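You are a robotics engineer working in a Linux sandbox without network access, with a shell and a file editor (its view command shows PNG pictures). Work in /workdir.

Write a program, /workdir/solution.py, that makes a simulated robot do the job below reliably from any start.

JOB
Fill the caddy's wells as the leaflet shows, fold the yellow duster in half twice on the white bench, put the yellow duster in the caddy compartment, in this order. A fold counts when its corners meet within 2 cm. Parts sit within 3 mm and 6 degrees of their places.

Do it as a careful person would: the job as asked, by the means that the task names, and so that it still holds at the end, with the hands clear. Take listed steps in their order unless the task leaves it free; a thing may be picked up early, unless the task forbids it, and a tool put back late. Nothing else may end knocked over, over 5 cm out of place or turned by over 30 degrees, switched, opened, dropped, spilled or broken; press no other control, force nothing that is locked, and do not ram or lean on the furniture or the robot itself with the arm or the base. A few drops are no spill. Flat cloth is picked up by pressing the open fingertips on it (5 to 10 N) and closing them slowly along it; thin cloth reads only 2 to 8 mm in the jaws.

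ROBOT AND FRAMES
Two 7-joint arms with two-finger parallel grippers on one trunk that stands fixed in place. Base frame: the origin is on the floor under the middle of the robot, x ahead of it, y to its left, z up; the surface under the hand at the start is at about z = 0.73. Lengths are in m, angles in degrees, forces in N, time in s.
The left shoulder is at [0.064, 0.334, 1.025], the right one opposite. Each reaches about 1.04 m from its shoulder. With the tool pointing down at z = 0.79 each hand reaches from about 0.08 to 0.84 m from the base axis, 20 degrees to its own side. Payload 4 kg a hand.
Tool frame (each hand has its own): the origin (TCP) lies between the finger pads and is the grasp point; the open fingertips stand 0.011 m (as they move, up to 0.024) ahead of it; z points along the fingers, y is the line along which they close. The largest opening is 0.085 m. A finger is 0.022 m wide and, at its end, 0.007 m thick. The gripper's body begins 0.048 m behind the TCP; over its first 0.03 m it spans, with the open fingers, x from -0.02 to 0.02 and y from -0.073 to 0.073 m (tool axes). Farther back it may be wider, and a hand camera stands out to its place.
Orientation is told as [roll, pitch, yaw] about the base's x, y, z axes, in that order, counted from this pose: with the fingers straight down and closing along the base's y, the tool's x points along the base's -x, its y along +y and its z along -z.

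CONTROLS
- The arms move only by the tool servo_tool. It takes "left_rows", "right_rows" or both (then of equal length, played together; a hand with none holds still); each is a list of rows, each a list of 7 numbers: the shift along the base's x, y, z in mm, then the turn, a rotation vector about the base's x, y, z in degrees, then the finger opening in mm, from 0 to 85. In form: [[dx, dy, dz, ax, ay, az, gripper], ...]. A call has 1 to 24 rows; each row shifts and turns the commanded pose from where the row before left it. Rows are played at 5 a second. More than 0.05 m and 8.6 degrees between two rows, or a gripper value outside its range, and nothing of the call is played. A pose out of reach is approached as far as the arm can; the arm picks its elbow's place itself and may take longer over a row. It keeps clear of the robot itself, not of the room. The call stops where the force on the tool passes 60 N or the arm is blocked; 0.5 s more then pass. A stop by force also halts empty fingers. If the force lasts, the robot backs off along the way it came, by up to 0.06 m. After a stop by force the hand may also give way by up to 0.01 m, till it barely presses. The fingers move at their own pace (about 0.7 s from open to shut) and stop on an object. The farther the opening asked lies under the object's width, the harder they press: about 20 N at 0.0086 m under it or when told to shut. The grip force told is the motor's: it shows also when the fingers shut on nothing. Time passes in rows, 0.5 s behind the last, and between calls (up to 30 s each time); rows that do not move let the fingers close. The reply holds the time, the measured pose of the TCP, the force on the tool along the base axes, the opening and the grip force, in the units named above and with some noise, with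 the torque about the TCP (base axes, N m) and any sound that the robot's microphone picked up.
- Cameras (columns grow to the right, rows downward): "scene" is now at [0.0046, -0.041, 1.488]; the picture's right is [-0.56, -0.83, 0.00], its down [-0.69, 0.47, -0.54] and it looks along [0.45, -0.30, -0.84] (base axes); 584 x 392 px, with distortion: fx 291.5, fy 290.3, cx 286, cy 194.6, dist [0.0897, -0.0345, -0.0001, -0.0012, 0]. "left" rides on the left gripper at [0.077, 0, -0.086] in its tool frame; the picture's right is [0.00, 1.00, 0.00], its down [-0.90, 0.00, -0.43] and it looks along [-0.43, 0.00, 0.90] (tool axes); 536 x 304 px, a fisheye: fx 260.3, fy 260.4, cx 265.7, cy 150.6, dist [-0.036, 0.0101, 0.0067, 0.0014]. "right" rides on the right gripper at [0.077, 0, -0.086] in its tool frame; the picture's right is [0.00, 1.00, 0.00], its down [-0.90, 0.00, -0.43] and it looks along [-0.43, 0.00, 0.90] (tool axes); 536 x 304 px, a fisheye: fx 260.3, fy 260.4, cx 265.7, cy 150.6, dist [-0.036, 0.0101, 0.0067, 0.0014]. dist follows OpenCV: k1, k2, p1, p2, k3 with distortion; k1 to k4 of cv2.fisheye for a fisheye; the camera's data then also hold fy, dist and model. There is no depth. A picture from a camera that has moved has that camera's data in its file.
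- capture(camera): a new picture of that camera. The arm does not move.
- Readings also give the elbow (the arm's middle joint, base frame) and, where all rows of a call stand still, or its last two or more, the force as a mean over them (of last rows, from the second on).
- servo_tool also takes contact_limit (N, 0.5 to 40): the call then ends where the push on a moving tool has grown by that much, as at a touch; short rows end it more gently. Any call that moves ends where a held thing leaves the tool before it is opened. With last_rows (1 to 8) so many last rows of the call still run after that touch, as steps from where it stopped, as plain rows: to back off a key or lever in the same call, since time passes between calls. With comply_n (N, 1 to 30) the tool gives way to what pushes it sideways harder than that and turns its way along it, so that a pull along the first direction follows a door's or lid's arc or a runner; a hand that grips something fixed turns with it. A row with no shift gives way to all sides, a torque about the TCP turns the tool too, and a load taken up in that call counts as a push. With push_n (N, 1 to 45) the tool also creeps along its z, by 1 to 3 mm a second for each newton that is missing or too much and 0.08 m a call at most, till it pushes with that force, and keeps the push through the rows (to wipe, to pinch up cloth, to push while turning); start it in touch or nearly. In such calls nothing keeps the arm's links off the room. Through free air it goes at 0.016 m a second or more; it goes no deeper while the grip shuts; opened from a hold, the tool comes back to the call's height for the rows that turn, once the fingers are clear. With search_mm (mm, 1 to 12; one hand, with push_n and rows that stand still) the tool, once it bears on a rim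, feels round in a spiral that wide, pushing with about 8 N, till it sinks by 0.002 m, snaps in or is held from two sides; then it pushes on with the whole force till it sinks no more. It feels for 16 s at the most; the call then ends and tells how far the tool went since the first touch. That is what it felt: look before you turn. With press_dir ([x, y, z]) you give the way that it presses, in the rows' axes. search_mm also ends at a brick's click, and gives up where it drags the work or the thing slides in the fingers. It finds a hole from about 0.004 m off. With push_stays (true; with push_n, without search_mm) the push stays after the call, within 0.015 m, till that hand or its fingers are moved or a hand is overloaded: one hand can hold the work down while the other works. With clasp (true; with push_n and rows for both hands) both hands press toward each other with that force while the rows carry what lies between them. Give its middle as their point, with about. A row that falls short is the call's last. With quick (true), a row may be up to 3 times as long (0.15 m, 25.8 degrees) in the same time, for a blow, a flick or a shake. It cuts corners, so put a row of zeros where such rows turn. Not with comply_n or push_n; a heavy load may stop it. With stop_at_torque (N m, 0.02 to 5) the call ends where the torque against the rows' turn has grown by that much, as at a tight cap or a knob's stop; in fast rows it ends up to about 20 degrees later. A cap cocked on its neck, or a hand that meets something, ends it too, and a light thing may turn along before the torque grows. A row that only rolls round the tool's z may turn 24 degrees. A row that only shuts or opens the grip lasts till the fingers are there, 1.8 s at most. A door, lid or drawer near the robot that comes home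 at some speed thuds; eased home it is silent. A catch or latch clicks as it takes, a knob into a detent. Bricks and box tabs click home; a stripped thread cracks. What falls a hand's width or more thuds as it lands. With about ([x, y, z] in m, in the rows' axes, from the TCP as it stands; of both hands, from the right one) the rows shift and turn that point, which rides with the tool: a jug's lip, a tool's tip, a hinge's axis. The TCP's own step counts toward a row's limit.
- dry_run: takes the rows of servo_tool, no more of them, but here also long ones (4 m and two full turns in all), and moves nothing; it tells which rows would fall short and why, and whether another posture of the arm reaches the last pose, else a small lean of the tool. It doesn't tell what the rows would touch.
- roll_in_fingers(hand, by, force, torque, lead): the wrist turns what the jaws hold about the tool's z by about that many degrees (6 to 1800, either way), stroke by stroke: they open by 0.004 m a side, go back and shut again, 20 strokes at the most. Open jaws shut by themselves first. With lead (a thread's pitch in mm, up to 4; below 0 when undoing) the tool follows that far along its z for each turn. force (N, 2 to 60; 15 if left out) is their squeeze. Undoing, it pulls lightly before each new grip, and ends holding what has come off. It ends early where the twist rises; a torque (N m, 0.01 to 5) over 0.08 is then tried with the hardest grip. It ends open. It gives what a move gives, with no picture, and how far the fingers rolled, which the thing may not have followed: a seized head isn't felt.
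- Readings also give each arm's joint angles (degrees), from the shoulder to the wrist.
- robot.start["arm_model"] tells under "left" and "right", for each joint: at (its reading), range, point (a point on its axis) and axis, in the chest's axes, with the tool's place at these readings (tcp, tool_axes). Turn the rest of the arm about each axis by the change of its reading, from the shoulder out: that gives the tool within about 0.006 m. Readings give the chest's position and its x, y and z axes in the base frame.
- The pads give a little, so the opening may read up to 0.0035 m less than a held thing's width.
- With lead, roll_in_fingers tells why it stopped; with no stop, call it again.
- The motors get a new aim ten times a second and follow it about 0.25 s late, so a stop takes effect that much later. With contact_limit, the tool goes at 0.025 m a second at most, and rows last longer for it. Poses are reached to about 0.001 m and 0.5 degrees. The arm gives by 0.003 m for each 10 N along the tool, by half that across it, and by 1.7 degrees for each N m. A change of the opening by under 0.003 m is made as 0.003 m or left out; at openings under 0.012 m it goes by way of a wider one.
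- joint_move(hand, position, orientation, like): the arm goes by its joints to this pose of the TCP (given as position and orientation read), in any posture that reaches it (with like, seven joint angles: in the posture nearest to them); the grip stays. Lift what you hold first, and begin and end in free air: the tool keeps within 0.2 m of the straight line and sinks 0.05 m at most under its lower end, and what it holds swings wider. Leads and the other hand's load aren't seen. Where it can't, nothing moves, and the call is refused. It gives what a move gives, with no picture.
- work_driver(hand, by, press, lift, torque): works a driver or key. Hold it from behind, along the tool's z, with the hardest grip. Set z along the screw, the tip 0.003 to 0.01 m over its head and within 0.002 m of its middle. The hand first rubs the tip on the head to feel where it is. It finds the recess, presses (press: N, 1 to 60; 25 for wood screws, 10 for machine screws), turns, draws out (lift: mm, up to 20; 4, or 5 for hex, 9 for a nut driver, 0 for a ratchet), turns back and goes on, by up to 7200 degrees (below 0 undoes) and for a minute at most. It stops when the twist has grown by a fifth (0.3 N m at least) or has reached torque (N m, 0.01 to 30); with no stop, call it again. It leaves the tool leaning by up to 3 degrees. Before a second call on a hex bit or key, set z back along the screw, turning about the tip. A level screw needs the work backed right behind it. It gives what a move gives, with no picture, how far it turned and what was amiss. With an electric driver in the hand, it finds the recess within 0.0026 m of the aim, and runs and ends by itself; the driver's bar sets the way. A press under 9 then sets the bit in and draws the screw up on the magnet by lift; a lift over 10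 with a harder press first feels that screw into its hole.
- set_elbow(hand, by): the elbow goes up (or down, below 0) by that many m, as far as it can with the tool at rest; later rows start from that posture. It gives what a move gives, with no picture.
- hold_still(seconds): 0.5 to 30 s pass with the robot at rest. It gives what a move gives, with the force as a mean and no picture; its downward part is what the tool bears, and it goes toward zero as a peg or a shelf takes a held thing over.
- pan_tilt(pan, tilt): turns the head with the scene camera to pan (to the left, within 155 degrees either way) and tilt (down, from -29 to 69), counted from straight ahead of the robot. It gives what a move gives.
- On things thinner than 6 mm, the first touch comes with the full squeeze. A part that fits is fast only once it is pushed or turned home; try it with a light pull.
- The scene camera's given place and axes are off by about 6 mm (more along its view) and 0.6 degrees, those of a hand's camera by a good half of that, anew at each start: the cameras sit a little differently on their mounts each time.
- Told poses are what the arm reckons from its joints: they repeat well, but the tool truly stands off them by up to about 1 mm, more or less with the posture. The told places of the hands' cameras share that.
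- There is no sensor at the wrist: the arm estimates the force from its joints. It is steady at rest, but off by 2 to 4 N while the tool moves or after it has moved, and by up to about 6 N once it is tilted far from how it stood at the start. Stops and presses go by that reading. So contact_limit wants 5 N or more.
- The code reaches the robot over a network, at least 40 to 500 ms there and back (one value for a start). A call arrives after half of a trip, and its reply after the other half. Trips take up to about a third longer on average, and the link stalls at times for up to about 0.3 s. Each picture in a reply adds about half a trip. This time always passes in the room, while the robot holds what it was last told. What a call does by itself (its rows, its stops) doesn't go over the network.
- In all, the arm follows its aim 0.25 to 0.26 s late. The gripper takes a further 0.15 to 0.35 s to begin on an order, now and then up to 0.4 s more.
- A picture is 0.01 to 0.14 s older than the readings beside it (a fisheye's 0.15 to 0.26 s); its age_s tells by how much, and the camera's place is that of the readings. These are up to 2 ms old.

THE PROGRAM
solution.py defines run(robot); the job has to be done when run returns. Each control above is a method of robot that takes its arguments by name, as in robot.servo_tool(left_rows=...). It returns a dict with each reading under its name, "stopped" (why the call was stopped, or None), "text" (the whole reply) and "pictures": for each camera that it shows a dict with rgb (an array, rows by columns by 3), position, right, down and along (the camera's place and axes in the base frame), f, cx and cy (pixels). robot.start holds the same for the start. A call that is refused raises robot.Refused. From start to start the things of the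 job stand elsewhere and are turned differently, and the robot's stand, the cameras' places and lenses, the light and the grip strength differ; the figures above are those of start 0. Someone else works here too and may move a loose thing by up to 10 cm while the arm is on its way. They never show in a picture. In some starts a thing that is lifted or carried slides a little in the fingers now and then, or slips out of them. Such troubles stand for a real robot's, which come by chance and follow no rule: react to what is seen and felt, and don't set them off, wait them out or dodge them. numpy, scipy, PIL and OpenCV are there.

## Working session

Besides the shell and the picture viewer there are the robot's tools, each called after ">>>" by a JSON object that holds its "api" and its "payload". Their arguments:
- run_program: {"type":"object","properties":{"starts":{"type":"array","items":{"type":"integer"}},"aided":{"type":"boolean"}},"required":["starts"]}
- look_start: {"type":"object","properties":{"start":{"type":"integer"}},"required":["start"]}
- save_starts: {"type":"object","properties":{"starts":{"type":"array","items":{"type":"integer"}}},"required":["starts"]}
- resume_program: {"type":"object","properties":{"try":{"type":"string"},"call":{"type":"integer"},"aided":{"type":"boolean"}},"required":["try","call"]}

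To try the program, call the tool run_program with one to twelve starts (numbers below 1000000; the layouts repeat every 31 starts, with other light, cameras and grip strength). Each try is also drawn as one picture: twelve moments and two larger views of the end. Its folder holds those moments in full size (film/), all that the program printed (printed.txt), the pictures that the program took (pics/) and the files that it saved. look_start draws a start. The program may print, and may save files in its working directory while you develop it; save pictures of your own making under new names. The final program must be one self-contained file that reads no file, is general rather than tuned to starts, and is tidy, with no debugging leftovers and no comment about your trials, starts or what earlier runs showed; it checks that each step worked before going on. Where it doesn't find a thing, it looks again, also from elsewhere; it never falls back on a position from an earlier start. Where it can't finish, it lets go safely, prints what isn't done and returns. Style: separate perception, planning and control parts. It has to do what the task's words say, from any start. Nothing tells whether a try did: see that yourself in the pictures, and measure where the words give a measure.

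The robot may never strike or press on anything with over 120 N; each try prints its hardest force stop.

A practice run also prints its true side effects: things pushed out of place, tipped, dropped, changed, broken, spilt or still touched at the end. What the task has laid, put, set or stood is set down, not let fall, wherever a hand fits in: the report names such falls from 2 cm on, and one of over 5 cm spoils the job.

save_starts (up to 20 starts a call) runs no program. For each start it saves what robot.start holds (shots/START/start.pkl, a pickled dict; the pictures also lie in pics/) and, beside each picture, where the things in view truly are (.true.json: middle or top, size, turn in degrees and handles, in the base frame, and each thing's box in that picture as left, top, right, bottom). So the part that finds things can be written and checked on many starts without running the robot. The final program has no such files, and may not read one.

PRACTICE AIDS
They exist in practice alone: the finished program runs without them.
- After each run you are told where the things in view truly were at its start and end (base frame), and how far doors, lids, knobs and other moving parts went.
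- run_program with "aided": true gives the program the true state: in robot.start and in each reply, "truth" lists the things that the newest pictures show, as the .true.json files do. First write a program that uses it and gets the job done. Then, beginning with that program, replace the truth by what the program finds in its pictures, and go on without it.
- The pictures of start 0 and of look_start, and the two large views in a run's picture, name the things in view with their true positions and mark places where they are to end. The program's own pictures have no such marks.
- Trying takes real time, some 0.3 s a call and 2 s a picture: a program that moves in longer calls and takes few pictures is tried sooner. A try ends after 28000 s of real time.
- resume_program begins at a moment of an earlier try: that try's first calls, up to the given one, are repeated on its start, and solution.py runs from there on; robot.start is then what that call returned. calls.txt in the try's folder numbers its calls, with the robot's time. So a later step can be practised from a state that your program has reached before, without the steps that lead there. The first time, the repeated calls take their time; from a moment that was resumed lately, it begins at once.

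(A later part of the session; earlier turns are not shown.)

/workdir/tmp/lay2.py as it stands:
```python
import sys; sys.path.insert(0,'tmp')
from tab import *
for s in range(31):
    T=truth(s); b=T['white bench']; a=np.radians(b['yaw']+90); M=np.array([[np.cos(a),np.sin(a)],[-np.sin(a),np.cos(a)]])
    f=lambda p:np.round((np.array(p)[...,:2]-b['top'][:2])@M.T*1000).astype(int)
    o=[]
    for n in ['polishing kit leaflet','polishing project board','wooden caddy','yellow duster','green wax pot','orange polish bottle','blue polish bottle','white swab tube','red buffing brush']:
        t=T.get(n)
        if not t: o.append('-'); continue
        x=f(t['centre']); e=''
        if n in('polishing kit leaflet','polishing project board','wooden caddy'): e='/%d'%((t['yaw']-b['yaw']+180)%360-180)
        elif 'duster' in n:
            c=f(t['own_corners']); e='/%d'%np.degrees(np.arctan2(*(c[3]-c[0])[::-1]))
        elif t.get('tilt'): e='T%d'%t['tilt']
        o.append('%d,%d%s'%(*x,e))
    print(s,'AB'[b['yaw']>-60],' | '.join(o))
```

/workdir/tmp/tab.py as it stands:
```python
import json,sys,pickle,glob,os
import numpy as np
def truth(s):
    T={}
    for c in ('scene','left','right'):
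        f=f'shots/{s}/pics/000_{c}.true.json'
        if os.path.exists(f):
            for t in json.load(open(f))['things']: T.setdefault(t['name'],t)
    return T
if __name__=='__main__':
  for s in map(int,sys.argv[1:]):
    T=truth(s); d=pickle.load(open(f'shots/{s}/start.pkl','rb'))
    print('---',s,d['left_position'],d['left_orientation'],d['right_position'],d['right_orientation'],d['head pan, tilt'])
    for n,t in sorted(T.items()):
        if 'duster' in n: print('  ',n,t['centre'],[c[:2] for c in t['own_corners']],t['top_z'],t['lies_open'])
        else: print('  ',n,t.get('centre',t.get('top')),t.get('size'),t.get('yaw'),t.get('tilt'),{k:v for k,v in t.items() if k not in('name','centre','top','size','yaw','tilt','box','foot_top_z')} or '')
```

```bash
cd /workdir && cat exp/lib.py
```

```text
import os, time
from collections import namedtuple
import cv2
import numpy as np
from scipy.spatial.transform import Rotation

START=int(os.getcwd().split('start')[-1].split('_')[0]) if 'start' in os.getcwd() else 0
LOG=open('log.txt','w')
def log(*a):
    with np.printoptions(precision=3,suppress=True,linewidth=200): print(*a,file=LOG,flush=True)
def truth(o): return {t['name']:t for t in o.get('truth',[])}

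HANDS = ("left", "right")
UP = np.array([0.0, 0.0, 1.0])
SHOULDER = {"left": np.array([0.06, 0.33, 1.025]), "right": np.array([0.06, -0.33, 1.025])}
WRIST_BACK = 0.31
STRETCH = (0.28, 0.703)
Pose = namedtuple("Pose", "p R")
def unit(v):
    v = np.asarray(v, float); return v / np.linalg.norm(v)
def flat(v): return np.array([v[0], v[1], 0.0])
def wrap(a): return (a + np.pi) % (2 * np.pi) - np.pi
def turn(v): return Rotation.from_rotvec(v).as_matrix()
def turn_vector(R): return Rotation.from_matrix(R).as_rotvec()
def heading(v): return np.arctan2(v[1], v[0])
def along(a): return np.array([np.cos(a), np.sin(a), 0.0])
def tool_frame(side, tilt=0.0):
    x = unit(flat(side)); y = np.cross(-UP, x); t = np.radians(tilt)
    return np.column_stack([x * np.cos(t) + UP * np.sin(t), y, x * np.sin(t) - UP * np.cos(t)])
def swing_twist(R):
    axis = np.cross(-UP, R[:, 2]); size = np.linalg.norm(axis)
    swing = axis / size * np.arctan2(size, -R[2, 2]) if size > 1e-9 else axis
    return swing, heading(turn(-swing) @ R[:, 0])
def fingertip(w): return np.sqrt(0.0575**2 - (w / 2 - 0.0057)**2) - 0.033
def wrist(hand, pose): return pose.p - WRIST_BACK * pose.R[:, 2] - SHOULDER[hand]
def in_reach(hand, pose): return STRETCH[0] <= np.linalg.norm(wrist(hand, pose)) <= STRETCH[1]
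def wrist_roll(hand, pose): return wrap(swing_twist(pose.R)[1] - heading(wrist(hand, pose)))
def within_reach(hand, point, R, local):
    """The pose that puts a tool point on a world point, leaning no more than the reach asks."""
    pose = Pose(point - R @ local, R)
    arm = wrist(hand, pose)
    axis = unit(np.cross(-R[:, 2], -arm)) * (1 if np.linalg.norm(arm) > STRETCH[1] else -1)
    for lean in np.radians(np.arange(0, 60, 0.5)):
        Q = turn(axis * lean) @ R
        pose = Pose(point - Q @ local, Q)
        if in_reach(hand, pose): break
    return pose
def hand_points(w):
    P = []
    for sx in (-1, 1):
        for sy in (-1, 1):
            t = fingertip(w)
            P += [(0.011*sx, (w/2+0.007)*sy, t), (0.011*sx, (w/2+0.013)*sy, t-0.012), (0.014*sx, (w/2+0.028)*sy, t-0.045),
                  (0.02*sx, (0.055+w*0.21)*sy, -0.048), (0.02*sx, (0.055+w*0.21)*sy, -0.085), (0.038*sx, 0.043*sy, -0.09), (0.04*sx, 0.04*sy, -0.15), (0.04*sx, 0.04*sy, -0.35)]
        P += [(0.105, 0.025*sx, -0.075), (0.06, 0.025*sx, -0.06), (0.105, 0.025*sx, -0.125)]
    return np.array(P)

class Rig:
    def __init__(self, robot):
        self.robot = robot
        self.read(robot.start)
        self.aim = dict(self.pose)
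        self.opening = {h: min(0.085, self.width(h)) if self.width(h) > 0.012 else 0.0 for h in HANDS}
    def read(self, reply):
        self.reply = reply
        self.pose = {h: Pose(np.array(reply[h + "_position"]),
                             Rotation.from_euler("xyz", reply[h + "_orientation"], degrees=True).as_matrix() @ np.diag([-1.0, 1, -1])) for h in HANDS}
    def width(self, h): return self.reply[h + "_gripper_width"]
    def say(s, t, ns=HANDS):
        for n in ns: log(t,n,'t',s.reply['time'],'p',s.pose[n].p,'err',(s.pose[n].p-s.aim[n].p)*1000,'w',s.width(n),'gf',s.reply[n+'_gripper_force'],'f',s.reply[n+'_ft_force'],'tq',s.reply[n+'_torque'],'q',np.round(s.reply[n+'_joint angles']).astype(int))
    def wait(self, seconds): self.read(self.robot.hold_still(seconds=seconds))
    def rows(self, hand, track):
        rows, last = [], self.aim[hand]
        for pose, opening in track:
            rows.append([*((pose.p - last.p) * 1000).tolist(), *np.degrees(turn_vector(pose.R @ last.R.T)).tolist(), float(opening * 1000)])
            last = pose
        return rows
    def play(self, tracks, **options):
        count = len(next(iter(tracks.values())))
        for first in range(0, count, 24):
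            part = {h: track[first:first + 24] for h, track in tracks.items()}
            self.read(self.robot.servo_tool(**{h + "_rows": self.rows(h, t) for h, t in part.items()}, **options))
            for h, t in part.items(): self.aim[h], self.opening[h] = t[-1]
            stopped = self.reply["stopped"]
            if not stopped and "push_n" not in options and self.astray(tracks):
                self.wait(0.5)
                if self.astray(tracks): stopped = "fell short"; self.say('SHORT', tracks)
            if stopped:
                log('stopped', stopped[:120]); self.aim.update({h: self.pose[h] for h in tracks})
                return stopped
    def astray(self, hands): return any(np.linalg.norm(self.pose[h].p - self.aim[h].p) > 0.009 for h in hands)
    def between(self, hand, goal):
        start = self.aim[hand]
        (s0, t0), (s1, t1) = swing_twist(start.R), swing_twist(goal.R)
        joint = np.radians(self.reply[hand + "_joint angles"][6]) * (-1 if hand == "left" else 1)
        roll = joint + wrap(wrist_roll(hand, start) - joint)
        twist = wrist_roll(hand, goal) - roll + wrap(heading(wrist(hand, goal)) - heading(wrist(hand, start)))
        if abs(wrap(twist)) < 0.4: twist = wrap(twist)
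        at = lambda u: Pose(start.p + (goal.p - start.p) * u, turn(s0 + (s1 - s0) * u) @ tool_frame(along(t0 + twist * u)))
        return at, np.linalg.norm(goal.p - start.p), np.degrees(np.hypot(np.linalg.norm(s1 - s0), twist))
    def move(self, goals, step=0.04, opening=None, **options):
        ways = {h: self.between(h, g) for h, g in goals.items()}
        count = int(max(max(d / step, a / 7.5) for _, d, a in ways.values())) + 1
        shares = [*(np.arange(1, count + 1) / count), 1.0]
        return self.play({h: [(at(u), self.opening[h] if opening is None else opening) for u in shares] for h, (at, _, _) in ways.items()}, **options)
    def shift(self, hands, by, **k): return self.move({h: Pose(self.aim[h].p + by, self.aim[h].R) for h in hands}, **k)
    def grip(self, hands, opening, rows=3, **options): return self.play({h: [(self.aim[h], opening)] * rows for h in hands}, **options)
    def settle(self, hands):
        self.wait(0.5); self.aim.update({h: self.pose[h] for h in hands})

Pinch = namedtuple("Pinch", "anchor inward R width step pin")
def pinch_pose(g, w, lift=0.0):
    R = turn(np.cross(g.inward, UP) * np.arctan(g.step / (w + 0.007))) @ g.R
    edge = -0.011 * np.sign(g.R[2, 0]) if abs(g.R[2, 0]) > 0.03 else 0.0
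    return Pose(g.anchor + UP * lift - R @ [edge, g.pin * np.sign(R[:, 1] @ g.inward) * w / 2, fingertip(w)], R)
def plan_pinch(hand, anchor, inward, width, step=0.0, prefer=None, tilt0=0, pin=1):
    """prefer: side toward which the wrist should lean by tilt0"""
    best = None
    for sign in (1, -1):
        side = np.cross(UP, inward) * sign
        want = -tilt0 * np.sign(side @ prefer) if prefer is not None else 0
        for tilt in np.arange(-35, 51, 1.0):
            g = Pinch(anchor, inward, tool_frame(side, tilt), width, step, pin); pose = pinch_pose(g, width)
            roll = abs(np.degrees(wrist_roll(hand, pose)))
            if in_reach(hand, pose) and roll < 150:
                cost = abs(tilt - want) + roll * 0.1
                if best is None or cost < best[0]: best = cost, g, tilt
    log('pinch', hand, best and best[2])
    return best[1]
def pinch(rig, grips, force=6, last=0.012):
    hands = list(grips)
    rig.move({h: pinch_pose(g, g.width, 0.05) for h, g in grips.items()}, opening=grips[hands[0]].width)
    rig.settle(hands)
    rig.move({h: pinch_pose(g, g.width, 0.004) for h, g in grips.items()}, step=0.012)
    rig.settle(hands)
    rig.move({h: pinch_pose(g, g.width, 0.003) for h, g in grips.items()})
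    rig.grip(hands, grips[hands[0]].width, 6, push_n=force, press_dir=[0, 0, -1])
    sink = {}
    for h, g in grips.items():
        sink[h] = rig.pose[h].p[2] - pinch_pose(g, g.width).p[2] - 0.0003 * force
        rig.aim[h] = pinch_pose(g, g.width, sink[h])
    rig.say('pressed', hands); log('sink', sink)
    w0 = grips[hands[0]].width
    widths = np.linspace(w0, last, int(round((w0 - last) / 0.007)) + 1)
    for a, b in zip(widths, widths[1:]):
        rig.play({h: [(pinch_pose(g, b, sink[h]), a), (pinch_pose(g, b, sink[h]), b)] for h, g in grips.items()})
    rig.say('gathered', hands)
    free = {h: Pose(pinch_pose(g, last, sink[h] + 0.0003 * force + 0.001).p + g.pin * g.inward * last / 2, pinch_pose(g, last).R) for h, g in grips.items()}
    if rig.play({h: [(free[h], last), (free[h], 0.0), (free[h], 0.0)] for h in hands}): rig.play({h: [(free[h], 0.0), (free[h], 0.0)] for h in hands})
    for _ in range(5):
        before = [rig.width(h) for h in hands]; rig.wait(1.0)
        if np.allclose(before, [rig.width(h) for h in hands], atol=0.0003): break
    rig.say('firm', hands)
    return {h: (rig.aim[h].R.T @ (g.anchor - rig.aim[h].p), rig.aim[h].R) for h, g in grips.items()}
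def carry(rig, holds, way, step=0.012, floor=0.734):
    """way: list of {hand: (point, turn vector)}; the first is where the hands are"""
    tracks = {h: [] for h in holds}
    for a, b in zip(way, way[1:]):
        count = int(max(max(np.linalg.norm(b[h][0] - a[h][0]) / step, np.degrees(np.linalg.norm(b[h][1] - a[h][1])) / 4) for h in holds)) + 1
        for u in np.arange(1, count + 1) / count:
            for h, (local, R) in holds.items():
                pose = within_reach(h, a[h][0] + (b[h][0] - a[h][0]) * u, turn(a[h][1] + (b[h][1] - a[h][1]) * u) @ R, local)
                low = (hand_points(0.02)[[i for i in range(38) if hand_points(0.02)[i][2]<0]] @ pose.R[2]).min() + pose.p[2]
                tracks[h].append((Pose(pose.p + UP * max(0, floor - low), pose.R), 0.0))
    return rig.play(tracks)
def lean_of(R, d): return np.arctan2(-R[:, 2] @ d, -R[2, 2])
def fold_way(grips, holds, targets, d, lean, low=0.012, arch=0.75):
    way = []
    for s, z, l in [(0, 0, 0), (0.05, 0.25, 0), (0.25, 0.8, 0.25), (0.5, 1, 0.6), (0.75, 0.72, 0.9), (0.92, 0.32, 1), (1, 0, 1)]:
        way.append({})
        for h, g in grips.items():
            span = targets[h] - g.anchor
            way[-1][h] = (g.anchor + span * s + UP * (z * arch * np.linalg.norm(span) / 2 + low * s), np.cross(UP, d) * (np.radians(lean) - lean_of(holds[h][1], d)) * l)
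    return way
def ridge_way(grips, steps):
    """steps: (middle point, height, turn about the vertical, lean vector)"""
    m = np.mean([g.anchor for g in grips.values()], axis=0); way = []
    for xy, z, a, lean in steps:
        xy = m if xy is None else xy
        way.append({h: (np.r_[xy[:2], m[2] + z] + turn(UP * a) @ (g.anchor - m + unit(g.anchor - m) * (0.002 if z > 0 else 0)),
                        turn_vector(turn(np.cross(UP, lean)) @ turn(UP * a))) for h, g in grips.items()})
    return way
def unpinch(T, grips, sink=-0.002):
    T.move({h: pinch_pose(g, 0.0, sink) for h, g in grips.items()})
    T.play({h: [(pinch_pose(g, x, sink), x) for x in np.linspace(0.008, min(0.085, g.width + 0.012), 12)] for h, g in grips.items()})
    T.shift(list(grips), UP * 0.04)
def fold_one(T, L, c, w=0.036, F=6):
    Z = np.zeros(3)
    for n in range(3):
        c[:, 2] = 0.731
        pl, pr = (c[0] + c[3]) / 2, (c[1] + c[2]) / 2; e = unit(pr - pl); d = np.cross(UP, e)
        grips = {'left': Pinch(pl + e * 0.016, d, tool_frame(e, 8), w, 0, 0), 'right': Pinch(pr - e * 0.016, d, tool_frame(e, 10), w, 0, 0)}
        if n == 0: T.move({h: pinch_pose(g, w, 0.17) for h, g in grips.items()})
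        H = pinch(T, grips, F); c1 = L.rel('pinched', 'right', False)
        fl = np.array([abs((c1[k] - grips[h].anchor) @ d) * 1000 for h, k in (('left', 0), ('left', 3), ('right', 1), ('right', 2))])
        log('REL flanks', fl.round())
        if abs(fl[::2] - fl[1::2]).max() < 9: break
        unpinch(T, grips); c = L.rel('un', 'right', False)
    a = wrap(heading(-L.lf) - heading(e)); y = -0.18
    carry(T, H, ridge_way(grips, [(None, 0, 0, Z), (None, 0.02, 0, Z)]), step=0.004)
    carry(T, H, ridge_way(grips, [(None, 0.02, 0, Z), (None, 0.10, 0, Z), (L.B(-0.335, y), 0.10, a, Z), (L.B(-0.335, y), 0.05, a, Z), (L.B(-0.26, y), 0.04, a, Z), (L.B(-0.19, y), 0.015, a, Z), (L.B(-0.155, y), 0.006, a, Z)]))
    T.grip(HANDS, 0.022); T.shift(HANDS, L.fw * 0.02 + UP * 0.004, step=0.008); T.shift(HANDS, UP * 0.1, step=0.02)
    T.move({'left': Pose(np.array([0.36, 0.42, 1.0]), tool_frame(along(-0.5)))})
    return L.rel('fold1', 'right')
class Lab:
    def __init__(s, robot):
        s.r = robot; s.tr = truth(robot.start); b = s.tr['white bench']; s.o = np.array(b['top'])
        s.fw = along(np.radians(b['yaw'] + 90)); s.lf = np.cross(UP, s.fw)
    def B(s, x, y): return s.o + s.fw * x + s.lf * y
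    def rel(s, tag, cam='left', show=True):
        d = truth(s.r.capture(camera=cam)).get('yellow duster')
        if not d: log('REL', tag, 'not seen'); return
        c0 = np.array(d['own_corners']); c = (c0 - s.o) @ np.array([s.fw, s.lf, UP]).T * 1000; D = np.linalg.norm(c[:, None] - c[None], axis=2)
        log('REL' if show else 'rel', tag, ' '.join('(%d %d %d)' % tuple(np.round(x)) for x in c), 'max', round(D.max()), 'top', round(d['top_z'] * 1000 - 730)); return c0
def run(robot):
    try: run2(robot)
    except Exception as x:
        import traceback; log('EXC', traceback.format_exc()[-400:].replace('\n', ' | '))
```

```bash
cd /workdir && cat exp/e17.py; echo ------; cat exp/e19.py; echo ------; cat exp/e18.py | head -40; python3 tmp/lay2.py
```

```text
def run2(robot):
    T=Rig(robot); L=Lab(robot); c=np.array(L.tr['yellow duster']['own_corners']); Z=np.zeros(3)
    i=START//31
    sg,G,ins,lean,F,low=[(1,0.034,0.06,30,8,0.012),(1,0.034,0.06,0,8,0.012),(1,0.048,0.06,30,8,0.015),(-1,0.034,0.06,15,8,0.012),(1,0.034,0.05,30,12,0.02),(-1,0.036,0.07,0,12,0.008)][i%6]
    log('variant',sg,G,ins,lean,F,low)
    c=fold_one(T,L,c); h='right'
    ends=[[1,2],[0,3]][::sg]
    far,near=c[ends[0]].mean(0),c[ends[1]].mean(0); far[2]=near[2]=0.732; d=unit(near-far); e=np.cross(UP,d); e*=np.sign(e@-L.fw); K=far-e*0.119+d*0.002; w=G+0.014
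    grips={h:plan_pinch(h,K+e*ins+d*G,d,w,0.002)}
    T.move({h:pinch_pose(grips[h],w,0.10)})
    hands=list(grips); m=np.mean([g.anchor for g in grips.values()],0)
    H=pinch(T,grips,F); L.rel('pinched2',h); log('REL w',[(round(T.width(h)*1000,1),round(T.reply[h+'_gripper_force'])) for h in hands])
    span=(near-m)@d-G; tg={h:g.anchor+d*span for h,g in grips.items()}
    way=fold_way(grips,H,tg,d,lean,low=low,arch=0.9)
    carry(T,H,way[:5]); c1=L.rel('over',h)
    sh=flat(c1[ends[1]].mean(0)-near); way=[way[4]]+[{h:(p+sh,r) for h,(p,r) in x.items()} for x in way[5:]]
    carry(T,H,way,step=0.008); L.rel('down2',h)
    T.grip(hands,0.02); L.rel('open',h)
    T.shift(hands,d*0.03+UP*0.012,step=0.008); T.shift(hands,UP*0.08,step=0.02); c=L.rel('fold2',h)
------
def stroke(T,h,p,d,side,z=0.007,back=0.045,ahead=0.008):
    at=lambda s,z:within_reach(h,flat(p+d*s)+UP*(0.73+z),tool_frame(side),np.array([0,0,0.0245]))
    T.move({h:at(-back,0.04)},opening=0.0); T.move({h:at(-back,z+0.003)},step=0.012); T.move({h:at(-back+0.015,z)},step=0.006); T.move({h:at(ahead,z)},step=0.006); T.move({h:at(ahead,0.04)},step=0.015)
def run2(robot):
    T=Rig(robot); L=Lab(robot); c=np.array(L.tr['yellow duster']['own_corners']); Z=np.zeros(3)
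    i=START//31
    sa,sb,F,G3=[(0.0004,0.001,8,0.035),(0.001,0.0015,8,0.045),(0.0015,0.0004,8,0.055),(0.001,0.0004,16,0.035),(0.0015,0.001,16,0.045),(0.0004,0.0015,16,0.028)][i%6]; G=0.034
    log('variant',sa,sb,F,G3)
    c=fold_one(T,L,c); h='right'
    for sg,step in ((-1,sa),(1,sb),(1,0.002)):
        ends=[[1,2],[0,3]][::sg]
        far,near=c[ends[0]].mean(0),c[ends[1]].mean(0); far[2]=near[2]=0.732; d=unit(near-far); e=np.cross(UP,d); e*=np.sign(e@-L.fw); K=far-e*0.119+d*0.002; w=G+0.014
        grips={h:plan_pinch(h,K+e*0.06+d*G,d,w,step)}
        T.move({h:pinch_pose(grips[h],w,0.08)})
        H=pinch(T,grips,F); c1=L.rel('pinched2',h,False); log('REL w',sg,step,round(T.width(h)*1000,1),round(T.reply[h+'_gripper_force']),'other end moved',((c1-c)[ends[1]]@d*1000).round(),'own',((c1-c)[ends[0]]@d*1000).round())
        if sg==1 and T.width(h)>0.0032: break
        T.shift([h],UP*0.003); T.grip([h],0.02); T.shift([h],-d*0.03+UP*0.005,step=0.008); T.shift([h],UP*0.04); stroke(T,h,K+e*0.06,-d,L.fw,z=0.005,back=0.05); c=L.rel('un',h)
    hands=list(grips); m=np.mean([g.anchor for g in grips.values()],0)
    span=(near-m)@d-G; tg={h:g.anchor+d*span for h,g in grips.items()}
    way=fold_way(grips,H,tg,d,15,low=0.012,arch=0.9)
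    carry(T,H,way[:5]); c1=L.rel('over',h,False)
    sh=flat(c1[ends[1]].mean(0)-near); way=[way[4]]+[{h:(p+sh,r) for h,(p,r) in x.items()} for x in way[5:]]
    carry(T,H,way,step=0.008)
    T.grip(hands,0.02)
    T.shift(hands,d*0.03+UP*0.012,step=0.008); T.shift(hands,UP*0.04,step=0.02); c=L.rel('fold2',h)
    m=c[[0,3]].mean(0)
    for s in (0.06,0.018): stroke(T,h,m-e*s,d,L.fw)
    c=L.rel('stroked',h)
    K=c[[0,3]].mean(0)-e*0.06-d*0.122; K[2]=0.734
    g=plan_pinch(h,K+d*G3,d,G3+0.018,0.003); grips={h:g}
    T.move({h:pinch_pose(g,g.width,0.06)}); robot.capture(camera=h)
    H=pinch(T,grips,8); L.rel('pinched3',h); log('REL w3',round(T.width(h)*1000,1),round(T.reply[h+'_gripper_force']))
    cc=L.tr['caddy compartment']; o=np.array(cc['top']); v=along(np.radians(cc['yaw'])); v*=np.sign(v@-d); a=wrap(heading(v)-heading(-d))
    carry(T,H,[{h:(g.anchor,Z)},{h:(g.anchor+UP*0.02,Z)}],step=0.004)
    P=lambda s,z,l=0:{h:(flat(o+v*s)+UP*z,turn_vector(turn(np.cross(UP,v)*l)@turn(UP*a)))}
    carry(T,H,[{h:(g.anchor+UP*0.02,Z)},{h:(g.anchor+UP*0.13+d*0.05,Z)},P(0.1,0.90),P(-0.16,0.90),P(-0.16,0.845)]); L.rel('hang3',h); robot.capture(camera='scene')
    carry(T,H,[P(-0.16,0.845),P(-0.10,0.83),P(-0.02,0.79,0.15),P(0.035,0.757,0.25)]); L.rel('down3',h)
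    T.grip([h],0.025); T.shift([h],v*0.02+UP*0.008,step=0.008); T.shift([h],UP*0.10,step=0.02); L.rel('end',h)
------
class Lab2(Lab):
    def __init__(s,robot,o,yaw):
        s.r=robot; s.o=np.array(o); s.fw=along(np.radians(yaw+90)); s.lf=np.cross(UP,s.fw)
def run2(robot):
    T=Rig(robot); L=Lab2(robot,[0.653,0.049,0.73],-45); h='right'
    c=L.rel('now',h); T.wait(8); c=L.rel('waited',h)
    m=c.mean(0); m[2]=0.73; R=T.aim[h].R
    T.move({h:Pose(m+L.lf*0.07+L.fw*0.06+UP*0.06,tool_frame(-L.lf,0))},opening=0.085); L.rel('look',h)
    T.move({h:Pose(m+L.lf*0.07+L.fw*0.06+UP*0.06,tool_frame(L.fw,0))},opening=0.0)
    at=lambda s,z:Pose(m+L.lf*s+L.fw*0.03+UP*(z+0.0245),tool_frame(L.fw))
    T.move({h:at(0,0.04)}); T.move({h:at(-0.035,0.04)}); T.move({h:at(-0.035,0.008)},step=0.01); T.move({h:at(-0.005,0.008)},step=0.005); L.rel('stroke',h)
    T.move({h:at(-0.005,0.003)},step=0.005); T.wait(1); T.say('p',[h]); L.rel('press',h); T.move({h:at(-0.005,0.06)},step=0.02); T.wait(1); L.rel('up',h)
0 A 189,30/0 | -95,180/0 | -138,180/0 | -71,-181/-6 | -48,346 | 169,311 | -59,25 | 59,334 | 108,328
1 A 189,30/0 | -112,179/2 | -145,90/178 | -78,-127/-1 | 44,1T2 | -86,281 | 145,344 | 24,329 | -143,284
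2 B 190,30/0 | -94,180/0 | -137,180/0 | -78,-126/-1 | 16,98 | 57,3T2 | -45,332 | 146,323 | -4,13
3 B 189,30/0 | -95,180/0 | -138,180/0 | -78,-127/-1 | 173,288 | 16,13 | 76,337 | 53,91 | 38,214
4 B 190,30/0 | -99,211/-2 | -142,213/-2 | -88,-200/-13 | 42,295 | 167,276 | -143,27 | 37,109 | 8,198
5 B 189,30/0 | -103,194/-1 | -146,88/97 | -78,-127/-1 | -90,319 | 52,73 | -12,320 | 136,327 | -100,257
6 B 190,30/0 | -94,180/0 | -168,197/-94 | -107,-168/4 | 37,228 | 39,1T90 | -17,6 | 117,315 | 207,319
7 B 189,30/0 | -98,206/1 | -141,204/1 | -78,-127/-1 | 44,-33T1 | 30,36 | 13,314 | 35,151 | 148,300
8 B 190,30/0 | -109,148/2 | -151,147/2 | -107,-151/-1 | 25,252 | 43,26 | 23,137 | 81,323 | 23,337
9 A 189,30/0 | -95,180/0 | -138,180/0 | -63,-166/0 | 134,297 | 47,134 | 51,23 | -7,24 | 50,361
10 B 188,30/0 | -95,180/0 | -142,149/-178 | -127,-187/-2 | 38,191 | 54,-2 | 43,343 | 59,250 | 144,328
11 B 189,30/0 | -93,173/-2 | -136,174/-2 | -78,-127/-1 | 32,179 | 37,269 | 122,328 | -8,-8 | 56,-2
12 A 189,30/0 | -95,180/0 | -136,221/4 | -79,-194/2 | 43,1 | -100,54 | 61,281 | 29,125 | 198,321
13 B 189,30/0 | -95,181/0 | -153,175/8 | -88,-161/-7 | 41,141 | 63,23 | 37,288 | 109,342 | 166,279
14 B - | -95,181/0 | -138,180/0 | -84,-149/0 | 54,185 | 12,21 | 55,284 | 137,293 | -16,361
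15 A 189,30/0 | -95,180/0 | -138,180/0 | -78,-127/-1 | 108,308 | 27,146 | 32,349 | -28,15 | -43,339
16 B - | -94,180/0 | -170,173/-4 | -131,-176/2 | 59,245 | 59,54 | 9,306 | 106,298T90 | 6,163
17 A 189,30/0 | -94,167/3 | -137,165/3 | -78,-126/-1 | 121,299 | 38,170 | -5,-11 | 32,90 | 35,276
18 B 190,30/0 | -115,186/-1 | -158,187/-1 | -78,-126/-1 | 43,1T2 | 8,126 | 172,295 | 95,300 | 18,286
19 B - | -95,180/0 | -151,101/-168 | -78,-127/-1 | 105,339 | 45,125 | -36,302 | 99,286 | 64,-35
20 B 189,30/0 | -104,209/2 | -147,206/2 | -78,-127/-1 | 116,321 | 34,141 | 28,41T90 | 1,20 | 28,205
21 B 180,35/0 | -107,189/0 | -150,190/0 | -78,-126/-1 | 37,244 | 37,89 | 16,150 | 13,-28T1 | 34,27
22 B 173,40/0 | -107,166/1 | -150,165/1 | -77,-185/-3 | 24,216 | -24,-6 | 23,277 | 107,324 | 40,45
23 B 190,30/0 | -94,180/0 | -137,180/0 | -78,-126/-1 | 25,255 | 18,73 | 14,4T2 | 148,281 | -40,341
24 B 190,30/0 | -94,180/0 | -136,211/-94 | -78,-190/4 | 153,298 | 47,25 | 37,288 | -28,52 | 37,172
25 A 189,30/0 | - | -138,180/0 | -124,-115/8 | 47,157 | 176,287 | 37,288 | 117,305 | 59,2
26 B 189,30/0 | -94,180/0 | -138,180/0 | -107,-168/-6 | 27,274 | 11,9T90 | -164,338 | -49,26 | 106,321
27 A 189,30/0 | -95,180/0 | -138,180/0 | -78,-126/-1 | 40,328T17 | 19,211 | 144,296 | 35,93 | 49,-8T4
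28 B 190,30/0 | -114,204/-1 | -158,174/-90 | -78,-127/-1 | 21,225 | 18,152 | 20,311 | 95,275 | -6,16
29 B 184,33/1 | -104,175/1 | -147,174/1 | -83,-197/-7 | 23,207 | 29,69 | 49,305 | -30,340 | 25,7
30 A - | -95,180/0 | -138,180/0 | -78,-127/-1 | 62,298 | 39,-20 | -61,333 | 57,170 | -2,346
```

```bash
cd /workdir && cat tmp/dev.py tmp/plan.py tmp/fake.py build.sh tmp/lg.sh; ls runs | tr '\n' ' '
```

```text
import sys,glob,json,pickle,os
sys.path.insert(0,'/workdir/tmp')
from mont import mont
import tab
for _f in sorted(glob.glob('/workdir/src/*.py')): exec(compile(open(_f).read(),_f,'exec'))
np.set_printoptions(precision=4,suppress=True,linewidth=200)
CAM_IN_TOOL=Pose(np.array([0.077,0,-0.086]),np.array([[0,1,0],[-0.9028,0,-0.43],[-0.43,0,0.9028]]).T)
def loadv(png,opening=0.085,mount=(0,)*6):
    p=json.load(open(png[:-4]+'.json')); p['rgb']=cv2.imread(png)[...,::-1].copy()
    v=View(p)
    if 'scene' in png: return v
    return View(p,compose(v.told,inverse(CAM_IN_TOOL)),opening,mount)
def show(v,S=2,mask=False):
    im=np.clip(v.colour[...,::-1]*220,0,255).astype(np.uint8)
    if mask: im[...,2]=np.where(v.valid>0,im[...,2],160)
    return cv2.resize(im,None,fx=S,fy=S,interpolation=cv2.INTER_CUBIC)
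def dots(im,px,S=2,c=(0,255,0),r=1):
    for p in np.reshape(px,(-1,2)):
        if np.all(abs(p)<5000): cv2.circle(im,tuple(np.round(((p+0.5)*S-0.5)*16).astype(int)),int(r*16),c,-1,cv2.LINE_AA,4)
    return im
def start_views(s):
    d=pickle.load(open(f'/workdir/shots/{s}/start.pkl','rb')); V={'scene':View(d['pictures']['scene'])}
    for h in HANDS:
        V[h]=View(d['pictures'][h],Pose(np.array(d[h+'_position']),Rotation.from_euler('xyz',d[h+'_orientation'],degrees=True).as_matrix()@np.diag([-1.,1,-1])),0.085)
    return V
def tframe(t,z=None):
    p=t.get('centre',t.get('top')); return upright(p[0],p[1],p[2] if z is None else z,np.radians(t['yaw']+90))
def pview(f,mount=None):
    d=pickle.load(open(f,'rb')); m=mount if mount is not None else d['mount']
    v=View(d['pic']) if d['tool'] is None else View(d['pic'],Pose(*d['tool']),d['opening'],m)
    v.tag=os.path.basename(f)[2:-4]; v.truth={t['name']:t for t in d['truth'] or []}; v.by=d['by']; v.time=d['time']; return v
def run_views(d,mount=None): return [pview(f,mount) for f in sorted(glob.glob(f'/workdir/runs/{d}/v_*.pkl'))]
def starts_of(n): return sorted(int(x.split('start')[1]) for x in glob.glob(f'/workdir/runs/{n}_start*'))
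def crop(v,p,r=45,S=4,pts=None,tag=None):
    c=v.project(np.array(p)[None])[0]; im=show(v,S)
    for k,q in enumerate(pts or []):
        if len(q): dots(im,v.project(q),S,[(0,255,0),(0,0,255),(255,0,0),(0,255,255)][k%4],0.8)
    x,y=((c+0.5)*S).astype(int); B=r*S+2000; im=cv2.copyMakeBorder(im,B,B,B,B,0); im=im[y+B-r*S:y+B+r*S,x+B-r*S:x+B+r*S].copy(); cv2.putText(im,tag or v.tag,(5,15),0,0.5,(0,0,255),1); return im
def sheet(ims,n=5,f='/workdir/tmp/a.png'):
    cv2.imwrite(f,np.vstack([np.hstack(ims[i:i+n]+[0*ims[0]]*(n-len(ims[i:i+n]))) for i in range(0,len(ims),n)]))
from dev import *
import time
SC=pickle.load(open('tmp/sc23.pkl','rb'))
def truth_scene(s):
    T=tab.truth(s); B=tframe(T['white bench']); t=T.get('polishing kit leaflet'); L=moved(tframe(t,.73),-tframe(t).R[:,0]*.0945) if t else Pose(place(B,[.095,.03,0]),B.R)
    sc=Scene(B,tframe(T['wooden caddy'],CADDY_TOP),L); t=T.get('polishing project board'); sc.board=tframe(t) if t else Pose(place(B,[-.095,.18,0]),B.R)
    for p in PARTS:
        t=T[p.name]; sc.parts[p]=Pose(*SC[s][4][p.name]) if t['tilt']>10 else upright(*t['centre'][:2],t['foot_top_z'][0],0)
    return sc
if __name__=='__main__':
  for s in (map(int,sys.argv[1:]) if sys.argv[1:] else range(31)):
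    sc=truth_scene(s); rolls={h:0 for h in HANDS}; hc={h:0 for h in HANDS}; o=[]; t0=time.time()
    for k,p in enumerate(PARTS):
        for n in range(6):
            R=next_transfers(sc,p,rolls,hc)
            if not R: o.append('NONE'); break
            t=R[0]; hold=hold_of(t.pick,sc.parts[t.part]); o.append('%s%s%s %.1f t%d/%d'%(t.part.name[0],'C' if t.well is None else 'W',t.hand[0],t.cost,round(np.degrees(np.arcsin(t.pick.R[2,0]))),round(hold_tilt(hold))))
            hc={h:1.5*(h!=t.hand) for h in HANDS}; rolls[t.hand]=wrist_roll(t.hand,t.put); sc.parts[t.part]=compose(t.put,hold)
            if t.well is not None: break
        sc.filled.append(p); sc.parts[p]=sc.seat(k)
    print(s,' | '.join(o),round(time.time()-t0,1))
"""kinematic stand-in for the robot to catch plain errors"""
import pickle,numpy as np,sys,os
from scipy.spatial.transform import Rotation as R
class Fake:
    class Refused(Exception): pass
    def __init__(s,k):
        s.start=pickle.load(open(f'/workdir/shots/{k}/start.pkl','rb')); s.o=dict(s.start); s.o['stopped']=None; s.o['text']=''
    def servo_tool(s,**a):
        o=dict(s.o)
        for h in('left','right'):
            rows=a.get(h+'_rows',[]); assert len(rows)<=24
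            for r in rows:
                assert np.linalg.norm(r[:3])<=50 and np.linalg.norm(r[3:6])<=8.6 and 0<=r[6]<=85,r
                o[h+'_position']=list(np.array(o[h+'_position'])+np.array(r[:3])/1000); o[h+'_orientation']=list((R.from_rotvec(r[3:6],degrees=True)*R.from_euler('xyz',o[h+'_orientation'],degrees=True)).as_euler('xyz',degrees=True)); o[h+'_gripper_width']=r[6]/1000
                q=list(o[h+'_joint angles']); q[6]+=r[5]*(-1 if h=='left' else 1); o[h+'_joint angles']=q
        o['time']+=0.5+0.2*max(len(a.get(h+'_rows',[])) for h in('left','right')); s.o=o; return o
    def hold_still(s,seconds): s.o=dict(s.o); s.o['time']+=seconds; return s.o
    def capture(s,camera): return {'pictures':s.start['pictures'],'text':''}
    def dry_run(s,**a): return {'text':''}
if __name__=='__main__':
    os.makedirs('/tmp/fk_start%s'%sys.argv[1],exist_ok=True); os.chdir('/tmp/fk_start%s'%sys.argv[1]); sys.path.insert(0,'/workdir'); import solution; solution.run(Fake(int(sys.argv[1]))); print(open('log.txt').read())
#!/bin/bash
# usage: build.sh [extra files appended]
cd /workdir
python3 - "$@" <<'P'
import sys,glob
parts=[open(f).read().strip('\n') for f in sorted(glob.glob('src/*.py'))+sys.argv[1:]]
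open('solution.py','w').write('\n\n\n'.join(parts)+'\n')
P
python3 -c "import ast;ast.parse(open('/workdir/solution.py').read())" && wc -l solution.py
#!/bin/bash
# usage: lg.sh RUN [pattern] [width]
for d in $(ls -d /workdir/runs/$1_start* | sed 's/.*start//' | sort -n); do echo "== $d"; grep -hE "${2:-.}" /workdir/runs/$1_start$d/log.txt | grep -v 'STOP.*changed by as much' | sed 's/np.float64//g; s/  */ /g' | cut -c1-${3:-150}; done
003_start6 004_start0 005_start0 005_start12 005_start9 006_start39 006_start8 007_start101 007_start132 007_start163 007_start39 007_start70 007_start8 008_start101 008_start132 008_start163 008_start194 008_start225 008_start256 008_start287 008_start39 008_start70 008_start8 009_start101 009_start39 009_start70 009_start8 010_start101 010_start132 010_start163 010_start194 010_start225 010_start256 010_start287 010_start318 010_start349 010_start39 010_start70 010_start8 011_start101 011_start132 011_start163 011_start39 011_start70 011_start8 012_start101 012_start132 012_start163 012_start39 012_start70 012_start8 013_start101 013_start132 013_start163 013_start39 013_start70 013_start8 014_start101 014_start132 014_start163 014_start39 014_start70 014_start8 015_start101 015_start132 015_start163 015_start39 015_start70 015_start8 016_start39 016_start70 017_start101 017_start39 017_start70 017_start8 018_start101 018_start132 018_start163 018_start39 018_start70 018_start8 019_start101 019_start132 019_start163 019_start39 019_start70 019_start8 020_start101 020_start132 020_start163 020_start39 020_start70 020_start8 021_start8 022_start101 022_start132 022_start163 022_start39 022_start70 022_start8 023_start0 023_start1 023_start14 023_start16 023_start19 023_start20 023_start26 023_start27 023_start3 023_start5 023_start6 023_start9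 024_start0 024_start27 024_start3 025_start0 025_start3 026_start0 026_start14 026_start16 026_start2 026_start27 026_start3 026_start4 026_start6 
```

```bash
cd /workdir && tmp/lg.sh 022 REL 190; tmp/lg.sh 020 REL 190 | head -60; ls runs/022_start8 runs/022_start8/pics | tr '\n' ' '
```

```text
== 8
REL flanks [110. 104. 107. 112.]
REL fold1 (-265 -54 2) (-264 -305 3) (-259 -303 1) (-258 -59 1) max 250 top 13
REL w -1 0.0004 2.8 7 other end moved [-1. 1.] own [18. 18.]
REL un (-259 -13 1) (-264 -262 3) (-255 -268 1) (-252 -25 3) max 255 top 17
REL w 1 0.001 3.6 28 other end moved [-1. 0.] own [ 2. 14.]
REL fold2 (-258 2 1) (-257 -1 19) (-250 -19 27) (-255 -18 1) max 35 top 29
REL stroked (-262 8 2) (-255 23 34) (-247 21 30) (-256 13 1) max 36 top 34
REL pinched3 (-263 10 2) (-257 23 35) (-248 19 27) (-257 13 1) max 36 top 35
REL w3 2.0 6
REL hang3 (-164 201 21) (-129 223 16) (-230 339 11) (-231 303 2) max 153 top 125
REL down3 (-164 198 17) (-132 222 15) (-230 216 19) (-233 220 16) max 101 top 60
REL end (-165 199 17) (-132 222 15) (-230 216 17) (-233 220 16) max 101 top 59
== 39
REL flanks [112. 104. 109. 112.]
REL fold1 (-264 -57 2) (-265 -306 3) (-260 -302 1) (-259 -58 1) max 250 top 13
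REL w -1 0.001 3.3 9 other end moved [-1. 0.] own [18. 6.]
REL un (-260 -14 1) (-260 -264 3) (-253 -266 1) (-253 -17 1) max 252 top 19
REL w 1 0.0015 4.0 37 other end moved [-1. -1.] own [ 5. 11.]
REL fold2 (-265 6 2) (-260 11 2) (-254 -2 16) (-255 3 1) max 20 top 33
REL stroked (-267 12 1) (-262 12 3) (-257 15 10) (-255 9 1) max 14 top 32
REL pinched3 (-266 13 1) (-261 12 4) (-255 12 8) (-255 13 0) max 13 top 36
REL w3 11.9 32
REL hang3 (-246 296 5) (-239 300 22) (-233 303 26) (-234 291 5) max 26 top 134
REL down3 (-243 210 16) (-239 198 17) (-233 195 19) (-231 209 16) max 18 top 48
REL end (-243 210 16) (-239 198 17) (-234 196 19) (-231 210 16) max 17 top 34
== 70
REL flanks [111. 101. 108. 112.]
REL flanks [111. 104. 107. 110.]
REL fold1 (-267 -53 2) (-264 -303 3) (-257 -303 1) (-259 -58 1) max 250 top 13
REL w -1 0.0015 2.1 17 other end moved [ 1. 10.] own [19. 12.]
REL un (-260 -21 1) (-261 -271 3) (-250 -281 1) (-261 -33 1) max 260 top 23
REL w 1 0.0004 2.5 19 other end moved [-3. -4.] own [23. 13.]
REL un (-265 -70 1) (-257 -317 13) (-243 -322 1) (-260 -76 1) max 253 top 23
REL w 1 0.002 2.1 41 other end moved [-2. -2.] own [18. 10.]
REL un (-262 -110 1) (-255 -356 21) (-243 -359 1) (-254 -115 1) max 249 top 23
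== 101
REL flanks [110. 99. 107. 112.]
REL flanks [109. 103. 105. 112.]
REL fold1 (-264 -55 1) (-264 -305 3) (-261 -302 1) (-253 -57 1) max 250 top 12
REL w -1 0.001 3.1 11 other end moved [-3. -1.] own [15. 19.]
REL un (-253 4 1) (-263 -243 3) (-260 -243 1) (-243 -1 1) max 248 top 18
REL w 1 0.0004 3.6 35 other end moved [-4. -4.] own [3. 7.]
REL fold2 (-258 12 1) (-252 11 6) (-249 -4 21) (-249 6 1) max 27 top 21
REL stroked (-257 37 12) (-248 37 27) (-242 37 54) (-245 32 10) max 45 top 54
REL pinched3 (-257 37 11) (-251 37 27) (-248 9 48) (-247 33 10) max 47 top 48
REL w3 3.6 14
REL hang3 (-255 294 1) (-246 298 1) (-249 320 10) (-243 289 1) max 32 top 129
REL down3 (-252 221 16) (-246 225 18) (-249 212 25) (-241 224 16) max 17 top 41
REL end (-253 221 16) (-246 225 18) (-249 212 25) (-241 224 16) max 17 top 30
== 132
REL flanks [109. 105. 107. 111.]
REL fold1 (-265 -56 1) (-265 -306 3) (-262 -303 1) (-256 -58 1) max 250 top 13
REL w -1 0.0015 3.2 4 other end moved [-4. 1.] own [14. 18.]
REL un (-261 -8 1) (-265 -257 3) (-260 -258 1) (-251 -13 1) max 250 top 15
REL w 1 0.001 3.6 31 other end moved [-3. -2.] own [2. 9.]
REL fold2 (-263 3 1) (-255 4 5) (-249 -13 22) (-254 -5 1) max 30 top 22
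REL stroked (-261 15 10) (-249 25 20) (-235 25 52) (-245 6 1) max 55 top 52
REL pinched3 (-261 15 10) (-249 25 20) (-236 20 49) (-247 7 1) max 51 top 49
REL w3 0.0 25
REL hang3 (-261 15 10) (-249 25 20) (-236 21 48) (-247 7 1) max 50 top 48
REL down3 (-261 15 10) (-249 25 20) (-236 21 48) (-247 7 1) max 50 top 48
REL end (-261 15 10) (-249 25 20) (-236 21 48) (-247 7 1) max 50 top 48
== 163
REL flanks [111. 104. 107. 111.]
REL fold1 (-266 -57 1) (-264 -306 3) (-260 -304 1) (-255 -59 1) max 250 top 13
REL w -1 0.0004 2.8 10 other end moved [-6. -4.] own [6. 7.]
REL un (-262 6 1) (-256 -245 3) (-250 -247 1) (-250 1 1) max 253 top 15
REL w 1 0.0015 3.7 38 other end moved [-2. -3.] own [1. 8.]
REL fold2 (-264 13 1) (-257 15 13) (-251 -4 25) (-255 6 1) max 32 top 25
REL stroked (-267 25 6) (-255 45 34) (-241 59 49) (-249 23 1) max 61 top 49
REL pinched3 (-267 25 6) (-255 45 33) (-244 54 46) (-249 21 0) max 57 top 46
REL w3 0.0 30
REL hang3 (-267 25 6) (-255 45 33) (-244 54 45) (-249 21 1) max 55 top 45
REL down3 (-267 25 6) (-255 45 33) (-244 54 45) (-249 21 1) max 55 top 45
REL end (-267 25 6) (-255 45 33) (-244 54 45) (-249 21 1) max 55 top 45
== 8
REL flanks [111. 104. 108. 110.]
REL fold1 (-265 -56 2) (-264 -305 3) (-259 -304 1) (-257 -59 1) max 250 top 13
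REL pinched2 (-265 -56 1) (-250 -301 4) (-244 -296 1) (-256 -58 1) max 245 top 21
REL w [(4.0, 28)]
REL over (-264 -49 2) (-252 -158 83) (-250 -155 77) (-256 -54 1) max 136 top 83
REL down2 (-264 -49 2) (-252 -106 31) (-247 -103 24) (-256 -54 1) max 65 top 32
REL open (-264 -49 2) (-259 -66 35) (-252 -80 33) (-256 -54 1) max 45 top 35
REL fold2 (-264 -49 2) (-258 -45 2) (-253 -57 15) (-256 -54 1) max 18 top 20
== 39
REL flanks [111. 104. 110. 111.]
REL fold1 (-265 -57 1) (-264 -307 3) (-260 -303 1) (-256 -59 1) max 250 top 13
REL pinched2 (-265 -57 1) (-250 -301 5) (-247 -296 1) (-255 -58 1) max 244 top 21
REL w [(4.0, 37)]
REL over (-265 -50 1) (-253 -165 70) (-249 -161 66) (-255 -52 1) max 135 top 82
REL down2 (-267 -54 1) (-255 -112 17) (-251 -107 11) (-257 -56 1) max 61 top 32
REL open (-267 -54 1) (-264 -86 33) (-256 -93 30) (-257 -56 1) max 50 top 41
REL fold2 (-267 -54 2) (-261 -42 1) (-257 -53 15) (-257 -56 1) max 18 top 21
== 70
REL flanks [110. 104. 108. 111.]
REL fold1 (-264 -57 2) (-265 -306 3) (-260 -304 1) (-257 -59 1) max 250 top 12
REL pinched2 (-265 -52 1) (-252 -262 32) (-237 -285 6) (-256 -52 1) max 235 top 33
REL w [(9.1, 40)]
REL over (-265 -47 1) (-255 -149 70) (-254 -156 65) (-256 -48 1) max 127 top 87
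REL down2 (-267 -45 1) (-255 -105 27) (-255 -107 23) (-257 -47 1) max 68 top 37
REL open (-267 -45 1) (-260 -89 33) (-256 -89 27) (-257 -47 1) max 55 top 33
REL fold2 (-267 -45 1) (-254 -42 4) (-256 -71 16) (-257 -47 1) max 32 top 26
== 101
REL flanks [111. 104. 107. 112.]
REL fold1 (-264 -54 2) (-264 -304 3) (-259 -301 1) (-257 -57 1) max 250 top 13
REL pinched2 (-253 -64 4) (-267 -308 3) (-257 -315 1) (-250 -76 1) max 252 top 17
REL w [(2.1, 35)]
REL over (-260 -206 77) (-267 -308 3) (-257 -315 1) (-276 -150 1) max 166 top 82
REL down2 (-259 -257 25) (-267 -310 3) (-257 -317 1) (-281 -168 3) max 151 top 39
REL open (-257 -306 21) (-267 -310 3) (-257 -317 1) (-287 -168 1) max 151 top 30
REL fold2 (-250 -315 5) (-267 -310 3) (-257 -317 1) (-288 -168 1) max 152 top 29
== 132
REL flanks [109. 105. 107. 111.]
REL fold1 (-265 -56 1) (-265 -306 3) (-261 -303 1) (-256 -58 1) max 250 top 13
REL pinched2 (-264 -53 1) (-250 -298 9) (-245 -294 1) (-255 -54 1) max 245 top 20
REL w [(4.3, 20)]
REL over (-265 -37 1) (-251 -152 79) (-248 -149 74) (-257 -40 1) max 139 top 80
REL down2 (-265 -37 1) (-250 -95 39) (-246 -93 34) (-257 -40 1) max 70 top 39
REL open (-266 -37 1) (-261 -71 38) (-255 -72 36) (-257 -40 1) max 51 top 38
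REL fold2 (-265 -37 2) (-258 -25 1) (-253 -35 13) (-257 -40 1) max 17 top 21
== 163
REL flanks [112. 104. 109. 110.]
REL fold1 (-264 -57 2) (-262 -307 3) (-249 -308 1) (-258 -60 1) max 251 top 15
REL pinched2 (-258 -77 6) (-262 -312 3) (-249 -315 1) (-255 -84 1) max 239 top 19
REL w [(2.1, 38)]
REL over (-256 -211 68) (-262 -313 3) (-249 -317 1) (-273 -143 1) max 176 top 79
REL down2 (-256 -262 14) (-262 -313 3) (-249 -317 1) (-276 -151 1) max 168 top 31
REL open (-257 -284 27) (-262 -313 3) (-249 -317 1) (-288 -159 1) max 162 top 30
REL fold2 (-253 -314 5) (-262 -313 3) (-249 -317 1) (-288 -159 1) max 162 top 29
runs/022_start8: calls.txt film film.png log.txt pics printed.txt solution.py  runs/022_start8/pics: 000_left.json 000_left.png 000_right.json 000_right.png 000_scene.json 000_scene.png 018_right.json 018_right.png 030_right.json 030_right.png 049_right.json 049_right.png 061_right.json 061_right.png 080_right.json 080_right.png 082_right.json 082_right.png 088_right.json 088_right.png 101_right.json 101_right.png 104_right.json 104_right.png 121_right.json 121_right.png 127_right.json 127_right.png 128_scene.json 128_scene.png 130_right.json 130_right.png 135_right.json 135_right.png 
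```

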